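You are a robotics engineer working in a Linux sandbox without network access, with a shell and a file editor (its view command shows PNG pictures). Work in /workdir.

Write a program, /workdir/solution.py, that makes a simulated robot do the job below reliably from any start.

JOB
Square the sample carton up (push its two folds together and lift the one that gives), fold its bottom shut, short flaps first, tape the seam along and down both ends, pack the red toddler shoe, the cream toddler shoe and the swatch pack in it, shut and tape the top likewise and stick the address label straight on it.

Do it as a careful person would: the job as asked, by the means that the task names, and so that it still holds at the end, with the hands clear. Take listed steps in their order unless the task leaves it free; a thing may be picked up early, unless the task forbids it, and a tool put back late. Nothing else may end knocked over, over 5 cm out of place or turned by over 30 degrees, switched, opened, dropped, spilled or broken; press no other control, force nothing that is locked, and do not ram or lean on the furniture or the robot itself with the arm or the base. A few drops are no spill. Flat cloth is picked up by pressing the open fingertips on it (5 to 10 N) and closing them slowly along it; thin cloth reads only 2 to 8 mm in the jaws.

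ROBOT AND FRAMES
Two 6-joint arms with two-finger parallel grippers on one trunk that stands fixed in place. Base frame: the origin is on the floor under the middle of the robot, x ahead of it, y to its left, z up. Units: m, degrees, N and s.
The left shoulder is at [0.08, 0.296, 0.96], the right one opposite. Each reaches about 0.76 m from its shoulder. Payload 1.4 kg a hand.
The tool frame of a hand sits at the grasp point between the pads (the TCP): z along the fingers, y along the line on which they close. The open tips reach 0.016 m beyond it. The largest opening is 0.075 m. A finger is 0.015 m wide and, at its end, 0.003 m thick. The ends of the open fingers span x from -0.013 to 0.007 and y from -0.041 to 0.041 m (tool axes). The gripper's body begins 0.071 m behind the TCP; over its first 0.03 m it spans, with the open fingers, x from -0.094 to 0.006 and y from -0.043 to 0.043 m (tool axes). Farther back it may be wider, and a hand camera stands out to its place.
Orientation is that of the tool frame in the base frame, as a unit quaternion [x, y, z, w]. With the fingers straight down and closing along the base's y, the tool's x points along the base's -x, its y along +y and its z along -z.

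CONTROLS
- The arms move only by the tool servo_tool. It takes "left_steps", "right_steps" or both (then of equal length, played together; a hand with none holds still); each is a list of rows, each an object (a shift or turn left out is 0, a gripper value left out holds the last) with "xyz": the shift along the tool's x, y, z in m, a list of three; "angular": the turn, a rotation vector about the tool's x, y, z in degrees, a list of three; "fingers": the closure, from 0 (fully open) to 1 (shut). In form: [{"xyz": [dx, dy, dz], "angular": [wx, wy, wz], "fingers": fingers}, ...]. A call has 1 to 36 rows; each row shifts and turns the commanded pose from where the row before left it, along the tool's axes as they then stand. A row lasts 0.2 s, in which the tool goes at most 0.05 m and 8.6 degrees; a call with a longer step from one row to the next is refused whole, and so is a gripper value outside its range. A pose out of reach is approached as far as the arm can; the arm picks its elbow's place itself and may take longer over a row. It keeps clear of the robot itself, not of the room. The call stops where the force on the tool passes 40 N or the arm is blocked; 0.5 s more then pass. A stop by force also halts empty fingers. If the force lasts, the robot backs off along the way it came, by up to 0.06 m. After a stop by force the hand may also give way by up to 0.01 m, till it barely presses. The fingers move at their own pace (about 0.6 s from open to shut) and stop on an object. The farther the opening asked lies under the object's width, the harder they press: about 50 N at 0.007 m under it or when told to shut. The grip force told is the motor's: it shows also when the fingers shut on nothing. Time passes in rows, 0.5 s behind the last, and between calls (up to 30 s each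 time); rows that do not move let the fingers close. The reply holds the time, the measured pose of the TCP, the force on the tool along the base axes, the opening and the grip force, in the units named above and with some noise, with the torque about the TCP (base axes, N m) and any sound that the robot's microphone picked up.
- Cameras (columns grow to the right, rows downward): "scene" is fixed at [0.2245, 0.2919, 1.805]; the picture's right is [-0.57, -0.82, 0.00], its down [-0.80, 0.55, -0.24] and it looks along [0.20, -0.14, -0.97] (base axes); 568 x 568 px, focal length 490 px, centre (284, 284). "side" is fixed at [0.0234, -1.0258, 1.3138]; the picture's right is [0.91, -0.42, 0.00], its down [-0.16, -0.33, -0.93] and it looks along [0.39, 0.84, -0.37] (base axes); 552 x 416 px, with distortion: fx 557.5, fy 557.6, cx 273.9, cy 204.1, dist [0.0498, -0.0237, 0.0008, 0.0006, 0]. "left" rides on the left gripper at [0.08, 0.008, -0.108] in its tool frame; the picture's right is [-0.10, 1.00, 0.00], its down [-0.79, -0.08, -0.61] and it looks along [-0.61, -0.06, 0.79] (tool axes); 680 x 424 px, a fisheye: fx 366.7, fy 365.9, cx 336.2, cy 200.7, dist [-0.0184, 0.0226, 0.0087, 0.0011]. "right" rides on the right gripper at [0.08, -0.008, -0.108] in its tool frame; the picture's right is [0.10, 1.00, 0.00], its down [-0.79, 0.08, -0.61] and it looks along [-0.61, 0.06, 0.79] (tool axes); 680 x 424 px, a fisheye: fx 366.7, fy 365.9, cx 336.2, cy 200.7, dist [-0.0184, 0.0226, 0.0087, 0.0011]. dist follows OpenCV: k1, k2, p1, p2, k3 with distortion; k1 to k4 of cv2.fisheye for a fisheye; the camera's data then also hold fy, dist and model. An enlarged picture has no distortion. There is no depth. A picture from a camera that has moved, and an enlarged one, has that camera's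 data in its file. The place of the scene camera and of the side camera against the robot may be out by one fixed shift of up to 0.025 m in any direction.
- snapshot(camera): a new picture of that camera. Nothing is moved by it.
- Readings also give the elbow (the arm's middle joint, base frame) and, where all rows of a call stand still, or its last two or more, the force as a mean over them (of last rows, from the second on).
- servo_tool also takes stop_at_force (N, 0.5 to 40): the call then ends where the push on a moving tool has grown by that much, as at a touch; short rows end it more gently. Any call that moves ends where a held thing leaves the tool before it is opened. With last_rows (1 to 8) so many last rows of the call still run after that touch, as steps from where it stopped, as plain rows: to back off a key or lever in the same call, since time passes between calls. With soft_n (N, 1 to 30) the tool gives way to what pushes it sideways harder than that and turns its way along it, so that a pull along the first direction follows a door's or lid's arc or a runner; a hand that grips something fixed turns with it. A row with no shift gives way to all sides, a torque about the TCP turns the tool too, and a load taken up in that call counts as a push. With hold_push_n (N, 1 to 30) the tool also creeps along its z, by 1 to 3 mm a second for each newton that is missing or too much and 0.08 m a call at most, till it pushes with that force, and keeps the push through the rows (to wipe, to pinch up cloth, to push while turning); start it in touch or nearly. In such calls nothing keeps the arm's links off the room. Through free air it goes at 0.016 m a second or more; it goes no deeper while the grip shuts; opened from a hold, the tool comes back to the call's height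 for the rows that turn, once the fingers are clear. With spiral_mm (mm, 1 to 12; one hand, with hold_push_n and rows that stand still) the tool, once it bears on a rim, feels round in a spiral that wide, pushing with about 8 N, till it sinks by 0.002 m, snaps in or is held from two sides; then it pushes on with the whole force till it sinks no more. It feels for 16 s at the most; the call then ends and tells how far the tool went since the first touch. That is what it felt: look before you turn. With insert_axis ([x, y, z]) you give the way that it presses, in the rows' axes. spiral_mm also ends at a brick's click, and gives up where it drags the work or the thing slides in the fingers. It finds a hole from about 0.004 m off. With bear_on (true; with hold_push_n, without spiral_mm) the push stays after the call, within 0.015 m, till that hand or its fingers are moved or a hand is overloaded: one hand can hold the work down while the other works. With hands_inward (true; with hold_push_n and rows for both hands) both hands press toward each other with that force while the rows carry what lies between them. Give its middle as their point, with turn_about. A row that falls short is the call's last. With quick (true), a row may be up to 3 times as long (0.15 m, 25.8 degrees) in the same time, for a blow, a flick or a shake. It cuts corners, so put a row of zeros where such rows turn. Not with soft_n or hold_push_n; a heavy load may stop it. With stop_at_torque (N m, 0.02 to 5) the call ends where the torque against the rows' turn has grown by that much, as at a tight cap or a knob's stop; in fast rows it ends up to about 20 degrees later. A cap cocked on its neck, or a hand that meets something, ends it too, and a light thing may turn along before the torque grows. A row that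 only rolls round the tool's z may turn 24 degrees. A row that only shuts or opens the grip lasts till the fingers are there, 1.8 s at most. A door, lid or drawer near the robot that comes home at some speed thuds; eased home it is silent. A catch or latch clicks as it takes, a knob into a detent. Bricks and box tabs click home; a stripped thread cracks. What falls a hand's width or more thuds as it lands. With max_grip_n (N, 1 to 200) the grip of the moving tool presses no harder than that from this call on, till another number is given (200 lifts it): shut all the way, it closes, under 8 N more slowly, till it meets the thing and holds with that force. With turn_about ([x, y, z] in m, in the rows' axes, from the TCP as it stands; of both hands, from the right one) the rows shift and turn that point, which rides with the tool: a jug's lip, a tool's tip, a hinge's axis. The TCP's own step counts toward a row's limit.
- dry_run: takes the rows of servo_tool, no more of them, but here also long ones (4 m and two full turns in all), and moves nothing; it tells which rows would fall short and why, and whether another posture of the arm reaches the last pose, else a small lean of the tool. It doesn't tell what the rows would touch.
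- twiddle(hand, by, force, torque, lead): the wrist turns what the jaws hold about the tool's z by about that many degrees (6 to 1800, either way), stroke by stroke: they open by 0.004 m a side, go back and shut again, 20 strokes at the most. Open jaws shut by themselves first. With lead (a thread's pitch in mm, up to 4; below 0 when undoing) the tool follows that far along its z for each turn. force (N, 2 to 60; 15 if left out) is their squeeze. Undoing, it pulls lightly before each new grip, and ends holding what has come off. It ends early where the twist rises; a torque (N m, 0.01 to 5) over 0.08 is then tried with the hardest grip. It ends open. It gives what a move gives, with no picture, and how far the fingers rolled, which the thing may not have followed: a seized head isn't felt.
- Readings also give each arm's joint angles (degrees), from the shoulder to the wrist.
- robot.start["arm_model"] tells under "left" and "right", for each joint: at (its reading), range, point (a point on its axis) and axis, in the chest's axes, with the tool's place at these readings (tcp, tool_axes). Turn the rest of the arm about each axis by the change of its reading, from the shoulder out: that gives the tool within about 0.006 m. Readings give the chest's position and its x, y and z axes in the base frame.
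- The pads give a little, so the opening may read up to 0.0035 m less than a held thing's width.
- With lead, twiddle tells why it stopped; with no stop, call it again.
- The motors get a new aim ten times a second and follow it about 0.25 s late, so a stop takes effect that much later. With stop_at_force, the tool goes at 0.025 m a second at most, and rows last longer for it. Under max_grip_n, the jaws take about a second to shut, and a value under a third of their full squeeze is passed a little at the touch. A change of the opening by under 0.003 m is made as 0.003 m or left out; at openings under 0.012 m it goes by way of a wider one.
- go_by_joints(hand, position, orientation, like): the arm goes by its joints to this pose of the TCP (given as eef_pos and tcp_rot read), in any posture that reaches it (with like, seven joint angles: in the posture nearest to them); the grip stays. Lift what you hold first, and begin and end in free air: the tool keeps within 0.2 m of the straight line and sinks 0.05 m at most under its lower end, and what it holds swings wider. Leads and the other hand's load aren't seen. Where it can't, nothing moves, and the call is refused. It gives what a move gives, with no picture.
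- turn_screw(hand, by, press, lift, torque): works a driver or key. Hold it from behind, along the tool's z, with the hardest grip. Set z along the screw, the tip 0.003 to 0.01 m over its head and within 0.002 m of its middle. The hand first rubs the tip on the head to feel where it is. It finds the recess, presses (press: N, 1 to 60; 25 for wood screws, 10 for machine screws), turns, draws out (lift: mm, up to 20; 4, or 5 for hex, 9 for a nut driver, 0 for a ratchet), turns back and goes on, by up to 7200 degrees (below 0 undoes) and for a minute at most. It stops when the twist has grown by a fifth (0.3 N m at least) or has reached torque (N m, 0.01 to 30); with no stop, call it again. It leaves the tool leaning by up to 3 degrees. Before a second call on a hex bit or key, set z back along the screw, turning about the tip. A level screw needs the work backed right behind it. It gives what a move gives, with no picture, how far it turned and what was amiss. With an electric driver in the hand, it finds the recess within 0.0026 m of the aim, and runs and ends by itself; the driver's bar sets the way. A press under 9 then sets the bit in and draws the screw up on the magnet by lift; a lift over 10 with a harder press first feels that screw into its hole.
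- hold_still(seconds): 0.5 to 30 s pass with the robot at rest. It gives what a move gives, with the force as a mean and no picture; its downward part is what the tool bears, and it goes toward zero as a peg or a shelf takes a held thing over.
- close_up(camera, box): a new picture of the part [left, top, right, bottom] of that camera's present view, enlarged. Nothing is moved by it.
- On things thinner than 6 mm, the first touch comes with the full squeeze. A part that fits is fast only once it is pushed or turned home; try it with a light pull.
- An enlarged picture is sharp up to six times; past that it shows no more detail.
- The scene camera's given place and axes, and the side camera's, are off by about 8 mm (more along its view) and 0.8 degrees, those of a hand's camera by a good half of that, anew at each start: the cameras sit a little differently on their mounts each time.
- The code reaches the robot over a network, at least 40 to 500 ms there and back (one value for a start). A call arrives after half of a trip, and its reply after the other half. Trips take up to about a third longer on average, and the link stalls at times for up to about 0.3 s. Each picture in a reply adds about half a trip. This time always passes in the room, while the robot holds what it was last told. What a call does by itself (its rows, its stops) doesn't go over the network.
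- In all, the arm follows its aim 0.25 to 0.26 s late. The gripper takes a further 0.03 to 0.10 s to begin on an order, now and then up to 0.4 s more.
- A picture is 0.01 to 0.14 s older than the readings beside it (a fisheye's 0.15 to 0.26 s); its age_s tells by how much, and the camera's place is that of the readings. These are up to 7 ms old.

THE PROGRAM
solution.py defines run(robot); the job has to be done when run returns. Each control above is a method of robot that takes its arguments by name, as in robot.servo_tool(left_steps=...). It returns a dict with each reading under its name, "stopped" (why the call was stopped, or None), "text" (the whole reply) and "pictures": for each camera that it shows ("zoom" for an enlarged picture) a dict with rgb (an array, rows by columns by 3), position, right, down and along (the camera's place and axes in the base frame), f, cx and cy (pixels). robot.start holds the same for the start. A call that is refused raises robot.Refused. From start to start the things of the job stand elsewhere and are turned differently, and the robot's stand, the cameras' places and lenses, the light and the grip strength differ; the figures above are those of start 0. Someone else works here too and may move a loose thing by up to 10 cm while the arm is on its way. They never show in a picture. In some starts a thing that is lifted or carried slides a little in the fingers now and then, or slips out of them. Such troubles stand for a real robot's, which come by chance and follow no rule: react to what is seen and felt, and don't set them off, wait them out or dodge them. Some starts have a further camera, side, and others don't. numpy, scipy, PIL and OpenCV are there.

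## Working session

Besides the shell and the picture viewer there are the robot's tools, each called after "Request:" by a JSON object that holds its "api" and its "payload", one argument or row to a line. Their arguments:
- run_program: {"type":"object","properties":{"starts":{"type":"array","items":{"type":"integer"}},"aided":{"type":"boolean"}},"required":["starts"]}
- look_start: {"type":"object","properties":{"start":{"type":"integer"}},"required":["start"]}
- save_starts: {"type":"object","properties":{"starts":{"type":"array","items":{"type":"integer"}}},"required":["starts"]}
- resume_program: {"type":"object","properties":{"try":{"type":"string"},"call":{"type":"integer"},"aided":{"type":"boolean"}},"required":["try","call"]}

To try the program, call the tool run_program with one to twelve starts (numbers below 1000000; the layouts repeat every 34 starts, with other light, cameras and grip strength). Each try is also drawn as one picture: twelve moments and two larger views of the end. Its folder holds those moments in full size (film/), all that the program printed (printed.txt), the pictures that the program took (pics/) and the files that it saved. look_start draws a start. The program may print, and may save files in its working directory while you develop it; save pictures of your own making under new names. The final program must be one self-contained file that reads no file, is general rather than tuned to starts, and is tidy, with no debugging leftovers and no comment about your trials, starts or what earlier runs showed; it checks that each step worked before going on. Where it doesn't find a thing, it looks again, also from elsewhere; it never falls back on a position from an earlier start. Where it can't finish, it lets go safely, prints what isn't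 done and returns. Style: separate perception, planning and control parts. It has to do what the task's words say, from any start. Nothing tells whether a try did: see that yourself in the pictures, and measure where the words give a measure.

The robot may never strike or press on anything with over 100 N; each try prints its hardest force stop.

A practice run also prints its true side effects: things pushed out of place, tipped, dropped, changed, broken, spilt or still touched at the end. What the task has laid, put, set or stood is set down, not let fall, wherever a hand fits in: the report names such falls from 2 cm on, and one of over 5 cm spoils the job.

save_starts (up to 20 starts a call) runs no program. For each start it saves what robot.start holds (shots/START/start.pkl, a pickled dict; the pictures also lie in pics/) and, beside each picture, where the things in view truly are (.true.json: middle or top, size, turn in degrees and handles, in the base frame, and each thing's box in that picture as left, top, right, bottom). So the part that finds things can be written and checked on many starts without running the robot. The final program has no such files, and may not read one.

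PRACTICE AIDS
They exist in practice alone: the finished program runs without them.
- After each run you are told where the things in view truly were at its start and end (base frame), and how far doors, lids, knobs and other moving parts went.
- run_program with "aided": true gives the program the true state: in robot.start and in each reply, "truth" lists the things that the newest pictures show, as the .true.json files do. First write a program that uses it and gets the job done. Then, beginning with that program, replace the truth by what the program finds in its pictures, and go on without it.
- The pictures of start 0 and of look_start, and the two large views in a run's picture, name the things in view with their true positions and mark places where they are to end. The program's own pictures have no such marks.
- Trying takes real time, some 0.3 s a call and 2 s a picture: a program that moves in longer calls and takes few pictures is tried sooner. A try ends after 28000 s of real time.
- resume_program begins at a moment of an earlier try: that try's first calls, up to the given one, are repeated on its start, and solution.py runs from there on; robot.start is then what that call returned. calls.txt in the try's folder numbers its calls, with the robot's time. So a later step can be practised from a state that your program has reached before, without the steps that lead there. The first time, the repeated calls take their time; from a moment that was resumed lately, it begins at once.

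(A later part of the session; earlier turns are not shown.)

```bash
cd /workdir && cat src/a_geometry.py; cat dev/h.py; cat mk.sh
```

```text
"""Erects, packs, tapes and labels the sample carton with two soft arms.

Parts: GEOMETRY (frames, arm and work models), PERCEPTION (what the pictures show),
PLANNING (hand paths and their rating), CONTROL (driving the arms) and JOB (the steps and their checks).
Lengths are in m, angles in degrees, forces in N.
"""
import copy
import itertools
import math
import re
from contextlib import suppress
from dataclasses import dataclass, field, replace
from functools import partial

import cv2
import numpy as np
from scipy.ndimage import map_coordinates
from scipy.optimize import least_squares
from scipy.spatial.transform import Rotation

# ======================================================================================================
# GEOMETRY
# ======================================================================================================

ZERO = np.zeros(3)
EYE = np.eye(3)
AHEAD, LEFTWARD, UP = EYE
TABLE = 0.74


class Trouble(Exception):
    """A step did not work out."""


def unit(vector):
    vector = np.asarray(vector, float)
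    return vector / np.linalg.norm(vector)


def cos_sin(degrees):
    return math.cos(math.radians(degrees)), math.sin(math.radians(degrees))


def wrap(degrees, period=360):
    return (degrees + period / 2) % period - period / 2


def heading_of(vector):
    return math.degrees(math.atan2(vector[1], vector[0]))


def at_height(point, z):
    return np.array([point[0], point[1], z])


def turn(axis, degrees):
    """Rotation matrix about an axis, or a stack of them for an array of angles."""
    x, y, z = unit(axis)
    cross = np.array([[0, -z, y], [z, 0, -x], [-y, x, 0]])
    angle = np.radians(degrees)[..., None, None]
    return EYE + np.sin(angle) * cross + (1 - np.cos(angle)) * (cross @ cross)


def yaw(degrees):
    c, s = cos_sin(degrees)
    return np.array([[c, -s, 0], [s, c, 0], [0, 0, 1]])


def rotvec(matrix):
    return np.degrees(Rotation.from_matrix(matrix).as_rotvec())


def from_rotvec(degrees):
    return Rotation.from_rotvec(np.radians(degrees)).as_matrix()


def angle_between(first, second):
    return math.degrees(math.acos(np.clip((np.sum(first * second) - 1) / 2, -1, 1)))


def slerp(first, second, share):
    return first @ from_rotvec(rotvec(first.T @ second) * share)


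def tool_axes(z, x=None, y=None):
    """Tool orientation with the fingers along z and its x or y axis as near as can be to the one given."""
    z = unit(z)
    x = unit(np.cross(y, z)) if x is None else unit(x - z * np.dot(x, z))
    return np.column_stack([x, np.cross(z, x), z])


@dataclass
class Box:
    centre: np.ndarray
    axes: np.ndarray
    half: tuple

    def distance(self, points):
        """Signed distance of points from the box."""
        beyond = np.abs((points - self.centre) @ self.axes) - self.half
        return np.linalg.norm(beyond.clip(0), axis=-1) + beyond.max(-1).clip(None, 0)

    def corners(self):
        signs = np.array(list(itertools.product((-1, 1), repeat=3)))
        return self.centre + (signs * self.half) @ self.axes.T


# --- The arms ---

SIDE = {'left': 1, 'right': -1}
JOINT_LOW = np.array([-148, -88, 2, -88, 2, -118.0])
JOINT_HIGH = np.array([173, 118, 175, 88, 178, 118.0])
SHOULDER_OFFSET, UPPER_ARM, FOREARM, FOREARM_CRANK, WRIST_LINK = 0.02, 0.264, 0.25224, 13.76, 0.0739
WRIST_TO_TCP = np.array([0.0441, 0, 0.1664])
TIPS = np.array([0, 0, 0.016])
FULL_OPENING = 0.075


def arm_base(hand):
    return np.array([0.06, 0.3 * SIDE[hand], 0.96])


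def forward(hand, joints):
    """TCP, tool axes, elbow and end of the forearm for one or many sets of joint angles."""
    side = SIDE[hand]
    q = np.moveaxis(np.asarray(joints, float), -1, 0)
    swing = turn(UP, -side * q[0])
    out = swing[..., 0]

    def link(pitch):
        pitch = np.radians(pitch)[..., None]
        return out * np.sin(pitch) + UP * np.cos(pitch)

    elbow = arm_base(hand) + out * SHOULDER_OFFSET + UPPER_ARM * link(q[1])
    forearm_end = elbow + FOREARM * link(q[1] + q[2] - FOREARM_CRANK)
    pitch = q[1] + q[2] + q[3]
    axes = swing @ turn(LEFTWARD, pitch) @ turn(AHEAD, side * (90 - q[4])) @ turn(UP, -side * q[5])
    return forearm_end + WRIST_LINK * link(pitch) + axes @ WRIST_TO_TCP, axes, elbow, forearm_end


def inverse(hand, tcp, axes):
    """Joint angles for one or many tool poses, and how many degrees they keep from the arm's limits."""
    side = SIDE[hand]
    wrist = tcp - axes @ WRIST_TO_TCP - arm_base(hand)
    swing = np.degrees(np.arctan2(wrist[..., 1], wrist[..., 0]))
    local = turn(UP, -swing) @ axes
    x, z = local[..., 0], local[..., 2]
    pitch = (np.arctan2(z[..., 0], z[..., 2]) + np.pi / 4) % (2 * np.pi) - np.pi / 4
    unrolled = np.stack([np.cos(pitch), 0 * pitch, -np.sin(pitch)], -1)
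    roll = np.arctan2((x * np.cross(z, unrolled)).sum(-1), (x * unrolled).sum(-1))
    out = np.hypot(wrist[..., 0], wrist[..., 1]) - SHOULDER_OFFSET - WRIST_LINK * np.sin(pitch)
    rise = wrist[..., 2] - WRIST_LINK * np.cos(pitch)
    reach = np.hypot(out, rise)
    bend = np.arccos(np.clip((reach ** 2 - UPPER_ARM ** 2 - FOREARM ** 2) / (2 * UPPER_ARM * FOREARM), -1, 0.998))
    shoulder = np.arctan2(out, rise) - np.arctan2(FOREARM * np.sin(bend), UPPER_ARM + FOREARM * np.cos(bend))
    elbow = bend + math.radians(FOREARM_CRANK)
    sideways = np.pi / 2 + side * np.arcsin(np.clip(z[..., 1], -1, 1))
    joints = np.degrees(np.stack([0 * roll, shoulder, elbow, pitch - shoulder - elbow, sideways, -side * roll], -1))
    joints[..., 0] = -side * swing
    slack = np.minimum(joints - JOINT_LOW, JOINT_HIGH - joints).min(-1)
    return joints, np.minimum(slack, (UPPER_ARM + FOREARM - 0.003 - reach) * 800)


def jacobian(hand, joints):
    """Motion of the tool (m and rad, base axes) for each radian of each joint."""
    tcp, axes, _, _ = forward(hand, joints + np.vstack([np.zeros(6), np.eye(6) * 0.01]))
    return np.vstack([(tcp[1:] - tcp[0]).T, np.radians(rotvec(axes[1:] @ axes[0].T)).T]) / math.radians(0.01)


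@dataclass(frozen=True)
class Aim:
    """Brings the tool's point `at` to `point`, pushing there and bearing a weight that acts at `weight_at`."""
    point: np.ndarray
    axes: np.ndarray
    opening: float = 0.0
    push: np.ndarray = field(default_factory=ZERO.copy)
    at: np.ndarray = field(default_factory=TIPS.copy)
    weight: float = 0.0
    weight_at: np.ndarray = field(default_factory=ZERO.copy)

    @property
    def tcp(self):
        return self.point - self.axes @ self.at

    def shifted(self, by, **changes):
        return replace(self, point=self.point + by, **changes)

    def toward(self, goal, share):
        start = self.tcp + self.axes @ goal.at
        return replace(goal, point=start + (goal.point - start) * share, axes=slerp(self.axes, goal.axes, share),
                       push=self.push + (goal.push - self.push) * share,
                       weight=self.weight + (goal.weight - self.weight) * share)


# --- The carton ---

LENGTH, WIDTH, HEIGHT, FLAP, BOARD = 0.24, 0.17, 0.101, 0.0855, 0.0036
OPEN, SHUT = (0, 0, 0), (90, 90, 90)


@dataclass(frozen=True)
class Placed:
    """Something that stands on the table; `along` is its long side."""
    centre: np.ndarray
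    heading: float

    @property
    def axes(self):
        return yaw(self.heading)

    @property
    def along(self):
        return self.axes[:, 0]

    @property
    def across(self):
        return self.axes[:, 1]

    def spot(self, along, across, z):
        return at_height(self.centre + self.along * along + self.across * across, z)

    def moved(self, dx, dy, turned=0):
        return replace(self, centre=self.centre + (dx, dy, 0), heading=self.heading + turned)

    def block(self, along, across, low, high):
        """The box that spans these ranges in the thing's own axes, with heights over the table."""
        return Box(self.spot(sum(along) / 2, sum(across) / 2, TABLE + (low + high) / 2), self.axes,
                   ((along[1] - along[0]) / 2, (across[1] - across[0]) / 2, (high - low) / 2))


class FlatCarton(Placed):
    """The carton before it is squared up; `along` runs from the fold that stays down to the one that gives."""
    HALF = (LENGTH + WIDTH) / 2

    def boxes(self):
        panels = []
        for size, along, height, slope, deep in ((LENGTH, -WIDTH, 0.002, 0, 0.137), (WIDTH, LENGTH, 0.005, 2, 0.133),
                                                 (WIDTH, -LENGTH, 0.009, 2, 0.133), (LENGTH, WIDTH, 0.012, 0, 0.137)):
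            centre, axes = self.spot(along / 2, 0, TABLE + height), self.axes @ turn(LEFTWARD, -slope)
            panels += [Box(centre, axes, (size / 2, deep - FLAP, BOARD / 2)), Box(centre, axes, (size / 2 - 0.003, deep, BOARD / 2))]
        return panels


@dataclass(frozen=True)
class Carton(Placed):
    """The squared carton; `along` runs from the left hand's end to the right hand's.

    `upper` and `lower` hold the angles of the (short, near, far) flaps; while the carton lies, `upper` is its near end.
    """
    upper: tuple = OPEN
    lower: tuple = OPEN
    lying: bool = False
    shear: float = 0.0

    @property
    def middle(self):
        if self.lying:
            return at_height(self.centre, TABLE + WIDTH / 2 * cos_sin(self.shear)[0] + BOARD)
        return at_height(self.centre, TABLE + HEIGHT / 2 + (FLAP if self.lower == OPEN else BOARD / 2))

    @property
    def balance_point(self):
        """The empty carton's centre of weight, which lies toward its open end."""
        return self.middle + (-self.across if self.lying else UP) * 0.013 * ((self.upper == OPEN) - (self.lower == OPEN))

    @property
    def rim(self):
        """Height of the upper long flaps' creases."""
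        return self.middle[2] + HEIGHT / 2

    @property
    def top(self):
        return self.rim + BOARD / 2

    def tipped(self):
        """The carton after a quarter turn in which its near side goes up."""
        if self.lying:
            return replace(self, lying=False)
        return replace(self, lying=True, upper=self.lower, lower=self.upper, shear=0.0)

    def flattened(self):
        """The lying carton as it would be if it fell flat."""
        return FlatCarton(self.spot(WIDTH / 2 * (1 + cos_sin(self.shear)[1]), 0, TABLE), self.heading)

    def hollow(self):
        """The room between the walls and the open flaps."""
        return self.block((-LENGTH / 2, LENGTH / 2), (-WIDTH / 2, WIDTH / 2), 0, self.rim + FLAP - TABLE)

    def boxes(self):
        side, tube = (UP, -self.across) if self.lying else (self.across, UP)
        side = turn(tube, self.shear) @ side
        panels = []
        for kind, run, size, offset in ((0, side, WIDTH, self.along * (LENGTH + BOARD) / 2),
                                        (1, self.along, LENGTH, side * (WIDTH + BOARD) / 2)):
            crease = HEIGHT / 2 - BOARD * (1 - kind)
            for sign in (1, -1):
                wall = self.middle + sign * offset
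                inward = np.cross(tube, run) * (sign if kind == 0 else -sign)
                panels.append(Box(wall, np.column_stack([run, tube, inward]), (size / 2, crease, BOARD / 2)))
                for end, angles in ((tube, self.upper), (-tube, self.lower)):
                    c, s = cos_sin(angles[kind * (1 + (sign > 0))])
                    out = end * c + inward * s
                    panels.append(Box(wall + end * crease + out * FLAP / 2, np.column_stack([run, out, inward * c - end * s]),
                                      (size / 2 - 0.003, FLAP / 2, BOARD / 2)))
        return panels


# --- The other things ---

class Gun(Placed):
    """The tape gun lying on its side, head first; the points below are taken from its middle."""
    MID_HEIGHT, GRIPPED, SQUEEZE = 0.029, 0.021, 200
    HANDLE, ROLL, ROLLER = np.array([[-0.0868, -0.0175, 0], [0.026, 0.007, 0], [0.141, -0.050, 0]])
    ROLL_RADIUS, ROLLER_RADIUS = 0.0555, 0.012
    WEIGHT, WEIGHT_AT = 5.4, np.array([0.02, 0, 0])

    @property
    def middle(self):
        return at_height(self.centre, TABLE + self.MID_HEIGHT)

    def handle(self):
        return [Box(self.middle + self.axes @ self.HANDLE, self.axes, (0.0615, 0.0095, 0.014))]

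    def boxes(self):
        roll = [Box(self.middle + self.axes @ self.ROLL, yaw(angle), (self.ROLL_RADIUS, 0.023, self.MID_HEIGHT))
                for angle in (0, 45, 90, 135)]
        return self.handle() + roll + [self.block((0.08, 0.154), (-0.063, 0.0), 0, 0.058)]


class Shoe(Placed):
    """`along` points to the toe, off whose dome the jaws would slide; GRIPS is where they hold (least, liked, most)."""
    SIZE, GRIPPED, SQUEEZE, GRIPS = (0.141, 0.05, 0.045), 0.037, 25, (-0.024, -0.012, -0.003)

    def boxes(self):
        length, width, height = self.SIZE
        return [self.block((-length / 2, length / 2), (-width / 2, width / 2), 0, height)]


class Swatch(Shoe):
    SIZE, GRIPPED, GRIPS = (0.075, 0.046, 0.025), 0.045, (-0.018, 0, 0.018)


@dataclass(frozen=True)
class Label(Placed):
    """The label; `along` points to the end that stands out of its feeder, and rises by `slope` while it hangs from that end."""
    HALF, GRIPPED, SQUEEZE = (0.057, 0.038), 0.0, 200
    FEEDER_HEIGHT, DROOP = 0.075, 15
    slope: float = 0.0

    def sheet(self):
        return [Box(self.centre, self.axes @ turn(LEFTWARD, -self.slope), (*self.HALF, 0.0002))]

    def boxes(self):
        return self.sheet() + [self.block((-0.086, 0.034), (-0.06, 0.06), 0, self.FEEDER_HEIGHT)]


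# ---------------- dev harness ----------------
import sys as _sys, pickle as _pk, time as _time, traceback as _tb, os as _os
np.set_printoptions(precision=3, suppress=True, linewidth=200)
_logf = None
_print = print
def _p(*a):
    _print(*a, file=_logf, flush=True)
def _print2(*a):
    _p('!!', *a); _print(*a)
class _Rec:
    def __init__(s, robot, calls):
        s._r = robot; s.Refused = robot.Refused; s._f = open('log.pkl', 'wb'); s.calls = calls; s.start = robot.start; s.T = {}; s.fresh = set(); s.npic = 0; s.time = 0
        s._note(robot.start); _pk.dump(('start', {'call': calls}, s._code(robot.start)), s._f)
    def _note(s, r):
        s.time = r.get('time', s.time); s.fresh = set()
        for t in r.get('truth') or []:
            n = t['name']
            if n == 'toddler shoe': n = 'red shoe' if t['size'][2] < 0.0445 else 'cream shoe'
            n = n.replace('sample carton ', ''); s.T[n] = t; s.fresh.add(n)
    @staticmethod
    def _code(r): return {**r, 'pictures': {k: {**p, 'rgb': cv2.imencode('.png', np.asarray(p['rgb'], np.uint8))[1]} for k, p in r.get('pictures', {}).items()}}
    def __getattr__(s, name):
        def call(**kw):
            r = getattr(s._r, name)(**kw); s.calls += 1; s._note(r); _pk.dump((name, kw, s._code(r)), s._f); s._f.flush()
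            if r.get('pictures'): _p('   pic', s.calls, name, kw['camera'])
            return r
        return call
def _true_carton(T, fresh):
    th = [abs(o - T[k]['now']) for k, o in (('right wall', 0), ('left wall', 0), ('back wall', 180)) if k in fresh]
    def fit(t):
        c, s = cos_sin(t); u = np.array([c, 0, s]); n = np.array([-s, 0, c]); A = []; B = []
        mid = {'front': np.zeros(3), 'left': np.array([-.12, 0, .0018]) + .085 * u + .0018 * n, 'right': np.array([.12, 0, .0018]) + .085 * u - .0018 * n, 'back': .17 * u + [0, 0, .0036]}
        for k, m in mid.items():
            if k + ' wall' in fresh: A.append(m); B.append(T[k + ' wall']['centre'])
            for e, sg in (('bottom', -1), ('top', 1)):
                if f'{k} {e} flap' in fresh: A.append(m + LEFTWARD * sg * (.0505 if k in ('front', 'back') else .0468)); B.append(T[f'{k} {e} flap']['pivot'])
        if len(A) < 3 or np.linalg.svd(np.array(A) - np.mean(A, 0))[1][1] < .02: return None
        A = np.array(A); B = np.array(B); R, e = Rotation.align_vectors(B - B.mean(0), A - A.mean(0)); R = R.as_matrix()
        return e, B.mean(0) + R @ (.085 * u + [0, 0, .0018] - A.mean(0)), R, t
    return fit(th[0] if th else 90)
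def _mm(v): return '[' + ' '.join('%d' % round(x * 1000) for x in v) + ']'
def _state(r):
    c = _true_carton(r.T, r.fresh); g = lambda k: '%d' % r.T[k]['now'] if k in r.fresh else '-'
    return ('c%s h%d t%d w%d ' % (_mm(c[1]), heading_of(c[2][:, 0]), math.degrees(math.asin(np.clip(c[2][2, 1], -1, 1))), c[3]) if c else '') + ' '.join(e[0] + ':' + ','.join(g(f'{k} {e} flap') for k in ('left', 'right', 'front', 'back')) for e in ('bottom', 'top'))
_TRUE = {'gun': ('red tape gun', Gun, 0, 360), 'label': ('address label', Label, -90, 360), 'red shoe': ('red shoe', Shoe, 0, 180), 'cream shoe': ('cream shoe', Shoe, 0, 180), 'swatch pack': ('swatch pack', Swatch, 0, 180)}
def _held(r, job):
    k = job.held and _TRUE[job.held.name][0]
    if k not in r.fresh: return ''
    tcp, R = job.arms.pose(job.held.hand); t = r.T[k]
    return 'H%s' % _mm((t['centre'] - tcp) @ R) + (' y%d t%d' % (t['yaw'], t['tilt']) if job.held.name != 'gun' else '')
def _hook(r, job):
    G = globals(); move = Arms.move
    def move2(self, paths, *a, **k):
        f = _sys._getframe(1); tag = []
        while f and len(tag) < 3:
            if isinstance(f.f_locals.get('self'), Job) or f.f_code.co_name == 'settle': tag.append(f.f_code.co_name)
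            ph = f.f_locals.get('phases') or getattr(f.f_locals.get('stroke'), 'phases', None)
            if isinstance(ph, dict):
                tag += [n.upper() for n, p in ph.items() if p is paths or n == f.f_locals.get('name')]; break
            f = f.f_back
        try: move(self, paths, *a, **k)
        finally:
            _p('%3d %4ds %-24s' % (r.calls, r.time, '.'.join(tag)), ' '.join('%s%s%s' % (h[0], _mm(self.lag(h)), 'f%d' % np.linalg.norm(self.aim[h].push) if self.aim[h].push.any() else '') for h in paths), _state(r), _held(r, job), ' '.join(w for w in self.heard.replace(',', ' ').split() if w.isalpha()))
    Arms.move = move2
    grip = Arms.grip
    def grip2(self, hand, opening, *a):
        if SHOTS and not opening: r.snapshot(camera=hand)
        if SHOTS and opening and job.held: r.snapshot(camera=hand)
        grip(self, hand, opening, *a); tcp, R = self.pose(hand)
        n = min((n for n in r.T if n in [v[0] for v in _TRUE.values()]), key=lambda n: np.linalg.norm(tcp - r.T[n]['centre']), default=None)
        _p('%3d grip %s %.3f -> %.4f' % (r.calls, hand, opening, self.opening(hand)), n and (n, n in r.fresh, 'in tool', _mm((r.T[n]['centre'] - tcp) @ R), 'at', _mm(r.T[n]['centre']), r.T[n]['yaw'], r.T[n]['tilt']))
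    Arms.grip = grip2
    def diff(tag, f, t, per):
        bad = f is None or t is not None and (np.linalg.norm((f.centre - t.centre)[:2]) > .014 or abs(wrap(f.heading - t.heading, per)) > 8)
        _p('   SEE', tag, 'NONE' if f is None else '%s %.1f' % (_mm(f.centre[:2]), f.heading), 'err %s %.1f' % (_mm((f.centre - t.centre)[:2]), wrap(f.heading - t.heading, per)) if f and t else '', 'shear %.0f' % f.shear if getattr(f, 'shear', 0) else '', 'BAD' * bool(bad and f))
        return bad
    li = Look.__init__; seef = open('see.pkl', 'wb')
    def li2(self, view, white, balls=()): li(self, view, white, balls); self.args = white, balls, r.calls
    Look.__init__ = li2
    def rec(name, look, args, f, t):
        d = lambda o: o and (type(o).__name__, vars(o))
        _pk.dump((name, look.view.origin, look.view.axes, *look.args, [d(a) for a in args], d(f), d(t)), seef); seef.flush()
    def finder(name, fn):
        def find(look):
            f = fn(look); k, C, o, per = _TRUE[name]; t = C(np.array(r.T[k]['centre']), r.T[k]['yaw'] + o) if k in r.T else None
            rec(name, look, (), f, t)
            if t and not f and not (look.view.shows(look.view.project(t.centre)) and look.at(look.hidden, [t.centre])[0] < .5): return f
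            return t if diff(name, f, t, per) and HELP and t else f
        return find
    for n in FINDERS: FINDERS[n] = finder(n, FINDERS[n])
    fc = G['find_carton']
    def fc2(look, e, *a):
        t0 = _time.process_time(); f = fc(look, e, *a); c = _true_carton(r.T, r.fresh)
        a = (e, *a); e = f or e; t = c and replace(e, centre=c[1], heading=e.heading + wrap(heading_of(c[2][:, 0]) - e.heading, 180))
        rec('carton', look, a, f, t); free = look.hidden[look.view.silhouette(e.boxes())].mean() < .05
        return t if diff('carton %.1fs' % (_time.process_time() - t0), f, t, 180) and HELP and t and (f or free) else f
    G['find_carton'] = fc2
    fl = G['find_label_over_carton']; ib = G['is_background']
    def fl2(look, e):
        f = fl(look, e); k = r.T['address label']; t = Label(np.array(k['centre']), k['yaw'] - 90); rec('label over', look, (e,), f, t)
        diff('label over %s z%d t%d' % (_mm((t.centre - job.carton.centre) @ job.carton.axes)[:-4], (t.centre - e.centre)[2] * 1000, k['tilt'] - e.slope), f, t, 180); return f
    G['find_label_over_carton'] = fl2
    def ib2(views):
        a, b = (cv2.getRectSubPix(v.rgb, (15, 9), v.project(p).tolist()).mean((0, 1)) + 4 for v, p in views); _p('   BG', views[0][0].project(views[0][1]).round(), (b / a).round(2)); return ib(views)
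    G['is_background'] = ib2
    take = Job.take
    def take2(self, name, phases, balls):
        take(self, name, phases, balls)
        if SHOTS: r.snapshot(camera=self.held.hand)
    Job.take = take2
    ready = Job.ready
    def ready2(self, plan):
        s = ready(self, plan); _p('   PLAN strain %.2f' % s.strain); return s
    Job.ready = ready2
    fr = G['find_route']
    def fr2(*a):
        t0 = _time.process_time(); w = fr(*a)
        if w[1] > .002: _p('   ROUTE', a[0], 'fails by %.3f %.1fs' % (w[1], _time.process_time() - t0))
        return w
    G['find_route'] = fr2
    solve = Calibration.solve
    def solve2(self):
        a = solve(self); c = _true_carton(r.T, r.fresh); _p('   CAL %.2f' % a, _mm(self.scene_error[0]), {h: (o.round(1), _mm(s)) for h, (o, s) in self.arm_error.items()}, c and _mm((self.flat.centre - c[1])[:2])); return a
    Calibration.solve = solve2
_CLASSES = {c.__name__: c for c in (Arms, Eyes, Bench, Aim, View, Carton, FlatCarton, Gun, Shoe, Swatch, Label, Hold, Placed, Box, Job, Look, Held)}
def _blank_job():
    G = globals(); A, E = Arms, Eyes; G['Arms'] = G['Eyes'] = lambda r: None
    j = Job(None); G['Arms'], G['Eyes'] = A, E; return j
def run(robot):
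    global _logf
    _logf = open('trace.txt', 'w'); r = _Rec(robot, int(RES[1]) if RES else 0); first = 0
    class P(_pk.Pickler):
        def persistent_id(s, o): return 'robot' if o is r else o.__name__ if isinstance(o, type) and _CLASSES.get(o.__name__) is o else None
    class U(_pk.Unpickler):
        def persistent_load(s, i): return r if i == 'robot' else _CLASSES[i]
    if RES: first, job, r.T = U(open(f'/workdir/runs/{RES[0]}/ck{RES[1]}.pkl', 'rb')).load()
    else: job = Job(r)
    for k in ('carton', 'station'):
        c = getattr(job, k)
        if isinstance(c, Carton) and len(c.upper) == 2: setattr(job, k, replace(c, upper=c.upper + c.upper[1:], lower=c.lower + c.lower[1:]))
    for k, v in vars(Job(r) if not RES else _blank_job()).items(): vars(job).setdefault(k, v)
    globals()['TRIES'] = TRIES if RETRY else 1; globals()['print'] = _print2; _hook(r, job); t0 = _time.time()
    for i, (name, step) in list(enumerate(job.steps()))[first:STOP]:
        job.arms.reading = {k: v for k, v in job.arms.reading.items() if k != 'pictures'}; job.eyes.scene.rgb = job.eyes.scene.rgb[..., :0]
        P(open(f'ck{r.calls}.pkl', 'wb')).dump((i, job, r.T)); _p(f'=== {i} {name} (call {r.calls}, real {_time.time() - t0:.0f}s)')
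        try: step()
        except Exception as e:
            _p(_tb.format_exc()[-900:] if not isinstance(e, Trouble) else 'TROUBLE %s' % e); print('FAILED', i, name, repr(e)[:200]); r.snapshot(camera='scene'); return
    print('done', r.time)
#!/bin/bash
cd /workdir; (cat src/[a-e]_*.py; echo "RES='$RES'.split(); STOP=${STOP:-99}; HELP=${HELP:-1}; SHOTS=${SHOTS:-1}; RETRY=${RETRY:-0}"; cat dev/h.py $EXTRA) > solution.py && python3 -m py_compile solution.py
```

```bash
cd /workdir && cat src/b_perception.py
```

```text
# ======================================================================================================
# PERCEPTION
# ======================================================================================================

BOX_EDGES = [(a, a + bit) for a in range(8) for bit in (1, 2, 4) if not a & bit]


class View:
    """A picture with its camera."""

    def __init__(self, picture):
        self.rgb = np.asarray(picture['rgb'], np.uint8)
        self.origin = np.array(picture['position'], float)
        self.axes = np.column_stack([picture['right'], picture['down'], picture['along']])
        self.focus = np.array([picture['f'], picture.get('fy', picture['f'])], float)
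        self.middle = np.array([picture['cx'], picture['cy']], float) - 0.5
        self.fisheye = picture['dist'] if picture.get('model') == 'fisheye' else None

    def placed(self, origin, axes):
        view = copy.copy(self)
        view.origin, view.axes = origin, axes
        return view

    def project(self, points):
        local = (np.asarray(points) - self.origin) @ self.axes
        if self.fisheye is None:
            return self.middle + self.focus * local[..., :2] / local[..., 2:]
        radius = np.linalg.norm(local[..., :2], axis=-1, keepdims=True) + 1e-9
        angle = np.arctan2(radius, local[..., 2:]).clip(0, 1.4)
        angle = angle * np.polyval([*self.fisheye[::-1], 1], angle ** 2)
        return self.middle + self.focus * local[..., :2] * angle / radius

    def on_level(self, pixels, z):
        """Where the rays through pixels of an undistorted picture meet the level z."""
        flat = (np.asarray(pixels, float) - self.middle) / self.focus
        rays = np.concatenate([flat, np.ones_like(flat[..., :1])], -1) @ self.axes.T
        return self.origin + rays * (z - self.origin[2]) / rays[..., 2:]

    def pixel_size(self, point):
        return np.linalg.norm(point - self.origin, axis=-1) / self.focus[0]

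    def shows(self, pixels):
        return ((pixels > 3) & (pixels < np.array(self.rgb.shape[1::-1]) - 4)).all(-1)

    def silhouette(self, boxes):
        image = np.zeros(self.rgb.shape[:2], np.uint8)
        for box in boxes:
            points = self.project(box.corners() if self.fisheye is None else edge_points([box]))
            cv2.fillConvexPoly(image, cv2.convexHull(np.round(points * 16).astype(np.int32)), 1, shift=4)
        return image > 0


def edge_points(boxes, count=10):
    """Points along the boxes' edges, leaving out the very short ones."""
    ends = np.array([box.corners() for box in boxes])[:, BOX_EDGES].reshape(-1, 2, 3)
    ends = ends[np.linalg.norm(ends[:, 0] - ends[:, 1], axis=1) > 0.012]
    share = ((np.arange(count) + 0.5) / count)[:, None]
    return (ends[:, :1] * (1 - share) + ends[:, 1:] * share).reshape(-1, 3)


def disc(radius):
    return cv2.getStructuringElement(cv2.MORPH_ELLIPSE, (2 * max(1, round(radius)) + 1,) * 2)


def morph(mask, operation, radius):
    return cv2.morphologyEx(mask.astype(np.uint8), operation, disc(radius)) > 0


def blobs(mask):
    """The connected parts of a mask with their holes filled, largest first."""
    contours = cv2.findContours(mask.astype(np.uint8), cv2.RETR_EXTERNAL, cv2.CHAIN_APPROX_NONE)[0]
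    for contour in sorted(contours, key=cv2.contourArea, reverse=True):
        yield cv2.drawContours(np.zeros(mask.shape, np.uint8), [contour], 0, 1, -1) > 0


def signed_distance(mask):
    inside, outside = (cv2.distanceTransform(part.astype(np.uint8), cv2.DIST_L2, 5) for part in (mask, ~mask))
    return np.where(mask, 0.5 - inside, outside - 0.5).clip(-1000, 1000).astype(float)


def sample(image, pixels):
    return map_coordinates(image, np.moveaxis(pixels[..., ::-1], -1, 0), order=1, mode='nearest')


def outline_of(view, boxes):
    """Which of the boxes' edge points lie on their outline in the view."""
    pixels = view.project(edge_points(boxes))
    silhouette = morph(view.silhouette(boxes), cv2.MORPH_CLOSE, 0.005 / view.pixel_size(boxes[0].centre))
    return view.shows(pixels) & (sample(signed_distance(silhouette), pixels) > -1.3)


def table_white(view):
    """The table's colour in a view."""
    spots = np.stack(np.meshgrid(np.arange(0.3, 0.68, 0.01), np.arange(-0.5, 0.55, 0.01), [TABLE]), -1).reshape(-1, 3)
    pixels = view.project(spots)
    columns, rows = pixels[view.shows(pixels)].astype(int).T
    colours = view.rgb[rows, columns].astype(float)
    if len(colours) < 50:
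        raise Trouble('the table is not in view')
    blue = colours[:, 2]
    low, high = np.percentile(blue[blue >= 0.68 * np.percentile(blue, 98)], (45, 80))
    return np.median(colours[(blue >= low) & (blue <= high)], axis=0)


class Look:
    """A view with its colours against the table's (how red, yellow and bright) and the part that the arms hide."""

    def __init__(self, view, white, balls=()):
        self.view = view
        level = (cv2.GaussianBlur(view.rgb.astype(np.float32), (0, 0), 0.7) + 2) / (white + 2)
        self.red = np.log(level[..., 0] / level[..., 1])
        self.yellow = np.log(level[..., 1] / level[..., 2])
        self.bright = level[..., 1]
        warm = self.red + self.yellow
        self.brown = (warm > 0.27) & (self.red > 0.3 * self.yellow) & (self.red < 1.5 * self.yellow) & (self.bright > 0.045)
        self.card = self.brown & (warm < 0.85) & (self.bright > 0.2)
        self.reddish = (self.red > 0.35) & (self.yellow < 0.35 * self.red)
        self.blue = (self.yellow < -0.2) & (self.red < 0.05)
        self.dark = (self.bright < 0.45) & (np.abs(self.red) + np.abs(self.yellow) < 0.3) | (self.bright < 0.1)
        hidden = np.zeros(self.red.shape, np.uint8)
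        for ball in balls:
            centre = np.clip(view.project(ball[:3]), -1e5, 1e5).astype(int)
            cv2.circle(hidden, tuple(centre.tolist()), int((ball[3] + 0.012) / view.pixel_size(ball[:3])), 1, -1)
        self.hidden = hidden > 0

    def patches(self, mask, z, least=0.0):
        """Each connected part of a mask, with the rectangle that it covers on the level z: (part, place, length, width)."""
        for part in blobs(mask):
            contour = max(cv2.findContours(part.astype(np.uint8), cv2.RETR_EXTERNAL, cv2.CHAIN_APPROX_NONE)[0], key=len)
            points = self.view.on_level(contour[:, 0], z)[:, :2].astype(np.float32)
            if cv2.contourArea(points) < least:
                return
            centre, size, angle = cv2.minAreaRect(points * 1000)
            place = Placed(np.array([centre[0] / 1000, centre[1] / 1000, z]), angle + 90 * (size[1] > size[0]))
            yield part, place, max(size) / 1000, min(size) / 1000

    def clean(self, mask, specks=0.0, gaps=0.0):
        """A mask without specks and gaps up to these radii."""
        size = (self.view.origin[2] - TABLE - 0.05) / self.view.focus[0]
        if specks:
            mask = morph(mask, cv2.MORPH_OPEN, specks / size)
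        return morph(mask, cv2.MORPH_CLOSE, gaps / size) if gaps else mask

    def at(self, image, points):
        return sample(image.astype(float), self.view.project(np.array(points)))

    def fit(self, mask, model, count, reach=0.012):
        """Fits the outline of model(x), a list of boxes, to a mask; gives x and the share of the outline that agrees."""
        distance, x = signed_distance(mask), np.zeros(count + 1)
        size = self.view.pixel_size(model(x)[0].centre)
        for scale in (reach, reach / 3, 0.0015):
            outline = outline_of(self.view, model(x))
            seen = outline & (self.at(self.hidden, edge_points(model(x))) < 0.5)
            if seen.sum() <= 0.45 * outline.sum():
                return x, 0.0

            def misfit(x):
                """The last of x is how many mm the mask spills over the outline."""
                return (self.at(distance, edge_points(model(x))[seen]) * size + x[-1] / 1000) / scale

            x = least_squares(lambda x: np.r_[misfit(x), 0.02 * x, x[-1] * 0.001 / scale], x, loss='cauchy', max_nfev=15, ftol=1e-3).x
        agrees = np.abs(misfit(x)) < 2.2
        slopes = np.array([misfit(x + step) - misfit(x - step) for step in np.eye(count + 1)[:2] * 2])[:, agrees] * 1.5 / 4
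        return x, float(agrees.mean()) * (np.linalg.eigvalsh(slopes @ slopes.T)[0] > 3 and abs(x[-1]) < 7)


def nudged(thing, x):
    """A thing shifted by x[0] and x[1] mm and turned by x[2] degrees."""
    return thing.moved(x[0] / 1000, x[1] / 1000, x[2])


def in_reach(place):
    return 0.15 < place.centre[0] < 0.78 and abs(place.centre[1]) < 0.68


def find_flat_carton(look):
    mask = look.clean(look.card, 0.002, 0.005)
    for _, place, length, width in look.patches(look.clean(mask, 0.02), TABLE + 0.01, 0.05):
        if abs(length - 2 * FlatCarton.HALF) < 0.04 and abs(width - HEIGHT - 2 * FLAP) < 0.04:
            def slot_brightness(flat):
                return min(look.at(look.bright, [flat.spot(along, across, TABLE + 0.012) for across in (-0.11, -0.08, 0.08, 0.11)]).mean()
                           for along in WIDTH - flat.HALF + np.arange(-0.02, 0.02, 0.001))

            flat = min((FlatCarton(place.centre, wrap(place.heading + half)) for half in (0, 180)), key=slot_brightness)
            x, agreement = look.fit(mask, lambda x: nudged(flat, x).boxes(), 3)
            if agreement > 0.6:
                return nudged(flat, x)
    return None


def find_carton(look, *states):
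    """The flat or squared carton, in that one of the states which fits best; their places need only be rough."""
    mask = look.clean(look.card if isinstance(states[0], FlatCarton) else look.brown, 0.002, 0.005)
    mask = np.any([part for part, *_ in look.patches(mask, TABLE, 0.003)] or [mask], axis=0)
    bulk = next(blobs(look.clean(next(blobs(mask), mask), 0.03)), None)
    if bulk is None:
        return None

    def middle(image):
        return look.view.on_level(np.argwhere(image).mean(0)[::-1], TABLE + 0.1)

    def fit(start):
        sheared = isinstance(start, Carton) and start.lower == OPEN and start.upper != SHUT

        def varied(x):
            return replace(nudged(start, x), shear=start.shear + x[3]) if sheared else nudged(start, x)

        x, agreement = look.fit(mask, lambda x: varied(x).boxes(), 3 + sheared)
        covered = look.view.silhouette(varied(x).boxes()) & ~look.hidden
        return agreement * (agreement > 0.62 and (mask | look.dark | look.reddish)[covered].mean() > 0.88 and top_agrees(look, varied(x))), varied(x)

    offsets = [(middle(bulk) - middle(look.view.silhouette(state.boxes())))[:2] for state in states]
    for share, turned in [(0, 0)] + [(1, turned) for turned in (0, 15, -15, 35, -35, 60, -60, 90)]:
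        agreement, carton = max((fit(state.moved(*offset * share, turned)) for state, offset in zip(states, offsets)), key=lambda found: found[0])
        if agreement:
            return carton
    return None


def top_agrees(look, carton):
    """With one end shut, a lying carton has nearly the outline of a standing one; its top is plain, theirs taped or hollow."""
    if isinstance(carton, FlatCarton) or {carton.upper, carton.lower} != {OPEN, SHUT}:
        return True
    z = TABLE + (WIDTH + 2 * BOARD if carton.lying else HEIGHT + FLAP)
    spots = [carton.spot(along, across, z) for along in np.linspace(-0.11, 0.11, 23) for across in np.linspace(-0.075, 0.04, 6)]
    darker, brighter = np.percentile(look.at(look.bright, spots)[look.at(look.hidden, spots) < 0.5], (15, 85))
    shaded, has_tape = darker < 0.45 * brighter, np.mean(taped(look, carton, z)) > 0.4
    if carton.lying:
        return not shaded and not has_tape
    return has_tape or carton.upper == OPEN


def taped(look, carton, z):
    """For each twelfth of the carton's middle line, from left to right: whether its colour differs from the card's beside it."""
    def colour(along, offsets):
        points = [carton.spot(along + step, offset, z) for step in (-0.003, 0, 0.003) for offset in offsets]
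        return np.median([look.at(look.red, points), look.at(look.yellow, points)], axis=1)

    return [np.linalg.norm(colour(along, (-0.014, -0.008, 0.008, 0.014)) - colour(along, (-0.04, -0.034, 0.034, 0.04))) > 0.05
            for along in (np.arange(12) - 5.5) * LENGTH / 12]


def find_gun(look):
    parts = [patch for patch in look.patches(look.clean(look.reddish, 0.002), TABLE + 0.04, 0.001) if in_reach(patch[1])]
    hubs = [place for _, place, length, width in parts if 0.06 < width and length < 0.095]
    for (part, place, length, width), hub in itertools.product(parts, hubs):
        ahead, aside, _ = (hub.centre - place.centre) @ place.axes
        if 0.09 < length < 0.15 and width < 0.04 and 0.09 < abs(ahead) < 0.15 and 0.005 < aside * np.sign(ahead) < 0.045:
            heading = wrap(place.heading + 180 * (ahead < 0))
            gun = Gun(place.centre - yaw(heading) @ Gun.HANDLE, heading)
            x, agreement = look.fit(part, lambda x: nudged(gun, x).handle(), 3, reach=0.006)
            if agreement > 0.6:
                return nudged(gun, x)
    return None


def as_shoe(look, mask, insole=None):
    """The part of a mask that has the size of a shoe and covers the insole, which shows at the heel's end."""
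    for part, place, length, width in look.patches(mask, TABLE + 0.02, 0.0035):
        if 0.125 < length < 0.16 and 0.041 < width < 0.068 and in_reach(place) and (insole is None or part[insole].mean() > 0.8):
            points = look.view.on_level(np.argwhere(part)[:, ::-1], TABLE + 0.02)[:, :2]
            shoe = Shoe(place.centre, heading_of(np.linalg.eigh(np.cov(points.T))[1][:, 1]))
            shoe = replace(shoe, centre=shoe.centre + shoe.across * ((points.mean(0) - shoe.centre[:2]) @ shoe.across[:2]))
            opening = ~look.reddish if insole is None else insole
            return max((shoe, shoe.moved(0, 0, 180)), key=lambda shoe: look.at(opening, [
                shoe.spot(-back, aside, TABLE + 0.03) for back in np.linspace(0.01, 0.055, 10) for aside in (-0.008, 0, 0.008)]).mean())
    return None


def find_red_shoe(look):
    insoles = look.brown, look.brown & look.clean(look.reddish, gaps=0.025)
    return next(filter(None, (as_shoe(look, look.clean(look.clean(look.reddish | insole, gaps=0.004), 0.004)) for insole in insoles)), None)


def find_cream_shoe(look):
    """Its brown insole tells where it is; a little more yellow than the table, or a sharp edge, tells its outline."""
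    yellow = cv2.GaussianBlur(look.yellow, (0, 0), 1.5)
    edge = np.abs(cv2.GaussianBlur(look.bright, (0, 0), 3) - look.bright)
    for insole, place, length, width in look.patches(look.clean(look.brown, 0.002, 0.002), TABLE + 0.025, 0.0005):
        rim = morph(insole, cv2.MORPH_DILATE, 0.008 / look.view.pixel_size(place.centre)) & ~insole
        if length < 0.095 and width < 0.045 and length > 1.6 * width and in_reach(place) and look.reddish[rim].mean() < 0.1:
            table = np.median(look.at(yellow, place.centre + turn(UP, np.arange(0, 360, 10)) @ (0.07, 0, 0)))
            for step, sharp in itertools.product((0.04, 0.03, 0.055, 0.022), (0.06, 0.035)):
                shoe = as_shoe(look, look.clean(np.any(list(itertools.islice(blobs(look.clean(
                    (yellow > table + step) | (edge > sharp) | insole, gaps=0.002)), 12)), axis=0), 0.007), insole)
                if shoe:
                    return shoe
    return None


def find_swatch(look):
    """The pack is blue at both ends of its white band."""
    mask = look.clean(look.blue, 0.002)
    ends = [patch for patch in look.patches(mask, TABLE + Swatch.SIZE[2], 0.0003) if in_reach(patch[1]) and patch[2] < 0.09]
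    for first, second in itertools.combinations_with_replacement(ends, 2):
        hull = cv2.convexHull(np.argwhere(first[0] | second[0])[:, ::-1].astype(np.int32))
        both = cv2.fillConvexPoly(np.zeros(mask.shape, np.uint8), hull, 1)
        _, place, length, width = next(look.patches(both, TABLE + Swatch.SIZE[2]))
        if abs(length - Swatch.SIZE[0]) < 0.012 and abs(width - Swatch.SIZE[1]) < 0.012:
            return Swatch(place.centre, place.heading)
    return None


def find_label_on_feeder(look):
    """The label is the bright tongue that reaches into the dark top of the feeder."""
    top = TABLE + Label.FEEDER_HEIGHT
    dark = look.clean(look.dark, 0.004)
    for part, place, length, width in look.patches(dark, top, 0.004):
        if not (length < 0.19 and width > 0.1 and in_reach(place)):
            continue
        hull = cv2.fillConvexPoly(np.zeros(dark.shape, np.uint8), cv2.convexHull(np.argwhere(part)[:, ::-1].astype(np.int32)), 1)
        for _, tongue, _, _ in look.patches(look.clean((hull > 0) & ~part, 0.01), top, 0.004):
            labels = [Label(tongue.centre, wrap(tongue.heading + quarter)) for quarter in (0, 90, 180, 270)]
            label = min(labels, key=lambda label: look.at(part, [label.spot(out, aside, top) for out in (0.046, 0.051, 0.056)
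                                                                 for aside in (-0.02, 0, 0.02)]).mean())
            label = replace(label, centre=label.spot(0.012, 0, top))
            free_end = look.view.silhouette([label.block((0.025, 0.1), (-0.07, 0.07), 0.074, 0.076)])
            shown = copy.copy(look)
            shown.hidden = look.hidden | free_end
            x, agreement = shown.fit(~part, lambda x: nudged(label, x).sheet(), 3, reach=0.006)
            if agreement > 0.75:
                return nudged(label, x)
    return None


def find_label_over_carton(look, expected):
    white = (look.red + look.yellow < 0.18) & (look.bright > 0.5) & look.clean(look.brown, gaps=0.05)
    mask = look.clean(look.clean(white, gaps=0.004), 0.004)
    x, agreement = look.fit(mask, lambda x: nudged(expected, x).sheet(), 3)
    return nudged(expected, x) if agreement > 0.55 else None


def is_background(views):
    """Whether a point of the tool shows the table in a hand's first view and card in its second, rather than a held thing."""
    first, second = (cv2.getRectSubPix(view.rgb, (15, 9), view.project(point).tolist()).mean((0, 1)) + 4 for view, point in views)
    red, _, blue = second / first
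    return blue < 0.6 and red > 1.2 * blue


def find_table_edge(look):
    """The table's front edge, as x = slope * y + offset."""
    xs, ys = np.arange(0.55, 0.1, -0.004), np.arange(-0.26, 0.1, 0.02)
    covered = look.clean((look.bright > 0.62) | look.brown | look.reddish, gaps=0.01)
    ends = np.array([xs[np.argmin(np.r_[look.at(covered, [(x, y, TABLE) for x in xs[:-1]]) > 0.5, False])] for y in ys])
    slope = np.median((ends[8:] - ends[:-8]) / (ys[8:] - ys[:-8]))
    return slope, np.median(ends - slope * ys)


def find_fingertips(looks, camera):
    """The open fingertips in a hand's camera (placed in the tool frame): the top of what is dark in all of its looks."""
    fingers = morph(np.max([look.bright for look in looks], axis=0) < 0.42, cv2.MORPH_OPEN, 1)
    expected = camera.project(Calibration.FINGERTIPS)
    rows, columns = np.nonzero(np.any([part for part in itertools.islice(blobs(fingers), 2) if part[-60:].any()] or [fingers], axis=0))
    tips = []
    for column, _ in expected:
        near = np.abs(columns - column) < 70
        if not near.any():
            return None
        end = near & (rows < rows[near].min() + 3)
        tips.append((columns[end].mean(), rows[near].min() - 0.5))
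    return np.array(tips) if np.abs(tips - expected).max() < 65 else None


class Calibration:
    """Finds the errors of the arms' readings and of the cameras' places from the flat carton's outline in many looks."""
    FINGERTIPS = np.array([[0.005, -0.039, 0.016], [0.005, 0.039, 0.016]])
    FLAT_SPREAD = [0.03, 0.03, 3]
    SCENE_SPREAD = [0.014] * 3 + [0.6] * 3 + [1]
    HAND_SPREAD = [0.8, 0.8, 0.8, 2.5, 2.5, 2.5] + [0.006] * 3 + [0.005, 0.005, 0.011] + [0.4] * 3 + [1]

    def __init__(self, flat, scene_look, hand_looks):
        """hand_looks holds for each hand a list of (look, joint angles)."""
        self.start, self.scene_look, self.hand_looks = flat, scene_look, hand_looks
        self.spread = np.array(self.FLAT_SPREAD + self.SCENE_SPREAD + self.HAND_SPREAD * 2)
        self.cameras, self.tips = {}, {}
        for hand, looks in hand_looks.items():
            view, (tcp, axes, _, _) = looks[0][0].view, forward(hand, looks[0][1])
            self.cameras[hand] = view.placed(axes.T @ (view.origin - tcp), axes.T @ view.axes)
            self.tips[hand] = find_fingertips([look for look, _ in looks], self.cameras[hand])
        self.looks = [scene_look] + [look for hand in SIDE for look, _ in hand_looks[hand]]
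        self._unpack(np.zeros(len(self.spread)))
        self.distances = [signed_distance(self._carton_mask(look)) for look in self.looks]

    def _carton_mask(self, look):
        expected = look.view.silhouette(self.start.boxes())
        mask = morph(morph(look.card, cv2.MORPH_OPEN, 3), cv2.MORPH_CLOSE, 5)
        return np.any([part for part in itertools.islice(blobs(mask), 4) if expected[part].mean() > 0.4] or [mask], axis=0)

    def _unpack(self, x):
        flat, scene, *hands = np.split(x * self.spread, (3, 10, 26))
        self.flat = self.start.moved(*flat)
        self.scene_error = scene[:3], from_rotvec(scene[3:6])
        view = self.scene_look.view
        self.views = [view.placed(view.origin + scene[:3], self.scene_error[1] @ view.axes)]
        self.arm_error, self.mount_error, self.tip_misfit, self.spills = {}, {}, [], [scene[6]]
        for hand, values in zip(SIDE, hands):
            offsets, shift, slide, twist, spill = np.split(values, (6, 9, 12, 15))
            self.spills += [*spill] * len(self.hand_looks[hand])
            self.arm_error[hand] = offsets, shift
            camera = self.cameras[hand]
            camera = camera.placed(camera.origin + camera.axes @ slide, camera.axes @ from_rotvec(twist))
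            self.mount_error[hand] = camera.origin - self.cameras[hand].origin, camera.axes @ self.cameras[hand].axes.T
            tcps, frames, _, _ = forward(hand, np.array([joints for _, joints in self.hand_looks[hand]]) + offsets)
            self.views += [camera.placed(tcp + shift + axes @ camera.origin, axes @ camera.axes) for tcp, axes in zip(tcps, frames)]
            if self.tips[hand] is not None:
                self.tip_misfit.append((camera.project(self.FINGERTIPS) - self.tips[hand]).ravel() / 3)

    def solve(self):
        """Sets flat, scene_error, arm_error and mount_error; gives the share of all outlines that agrees."""
        x = np.zeros(len(self.spread))
        covers = [signed_distance(morph(look.dark, cv2.MORPH_OPEN, 5) | look.hidden) for look in self.looks]
        for scale in (40, 20, 8, 3, 1.5):
            points = edge_points(self.flat.boxes())
            chosen = [outline_of(view, self.flat.boxes()) & (sample(cover, view.project(points)) > min(scale, 15) + 3)
                      for view, cover in zip(self.views, covers)]

            def misfit(x):
                self._unpack(x)
                points = edge_points(self.flat.boxes())
                return np.concatenate([sample(distance, view.project(points[seen])) + spill
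                                       for view, distance, spill, seen in zip(self.views, self.distances, self.spills, chosen)])

            def residuals(x):
                off = misfit(x)
                return np.concatenate([0.25 * off / np.sqrt(1 + (off / scale) ** 2) / max(1, scale / 4), *self.tip_misfit, x])

            x = least_squares(residuals, x, max_nfev=8, ftol=2e-3).x
            off = misfit(x)
        return float(np.mean(np.abs(off) < 2.5))


class Eyes:
    """Takes the pictures, with the measured errors of the cameras' places taken out."""

    def __init__(self, robot):
        self.robot = robot
        self.scene = View(robot.start['pictures']['scene'])
        self.white = table_white(self.scene)
        self.scene_error = ZERO, EYE
        self.mount_error = {hand: (ZERO, EYE) for hand in SIDE}

    def overview(self, balls):
        self.scene = View(self.robot.snapshot(camera='scene')['pictures']['scene'])
        self.white = table_white(self.scene)
        return Look(self._righted(self.scene), self.white, balls)

    def zoom(self, centre, radius, balls):
        view = self._righted(self.scene)
        middle, half = view.project(centre), radius / view.pixel_size(centre)
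        size = np.array(view.rgb.shape[1::-1])
        box = np.r_[np.clip(middle - half, 0, size - 20), np.clip(middle + half, 20, size)].round().astype(int)
        return Look(self._righted(View(self.robot.close_up(camera='scene', box=box.tolist())['pictures']['zoom'])), self.white, balls)

    def as_read(self, hand):
        """A hand camera's look, from where the readings put it."""
        view = View(self.robot.snapshot(camera=hand)['pictures'][hand])
        return Look(view, table_white(view))

    def hand_view(self, hand, pose, read_pose):
        (tcp, axes), (read_tcp, read_axes), (slide, twist) = pose, read_pose, self.mount_error[hand]
        view = View(self.robot.snapshot(camera=hand)['pictures'][hand])
        return view.placed(tcp + axes @ (read_axes.T @ (view.origin - read_tcp) + slide), axes @ twist @ read_axes.T @ view.axes)

    @staticmethod
    def from_above(view):
        """A hand camera's look, redrawn as if that camera looked straight down."""
        down = View(dict(rgb=view.rgb, position=view.origin, right=-LEFTWARD, down=-AHEAD, along=-UP, f=420, cx=360, cy=360))
        pixels = view.project(down.on_level(np.indices((720, 720)).T, TABLE))
        down.rgb = cv2.remap(view.rgb, pixels.astype(np.float32), None, cv2.INTER_LINEAR)
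        return Look(down, table_white(view))

    def _righted(self, view):
        shift, twist = self.scene_error
        return view.placed(view.origin + shift, twist @ view.axes)
```

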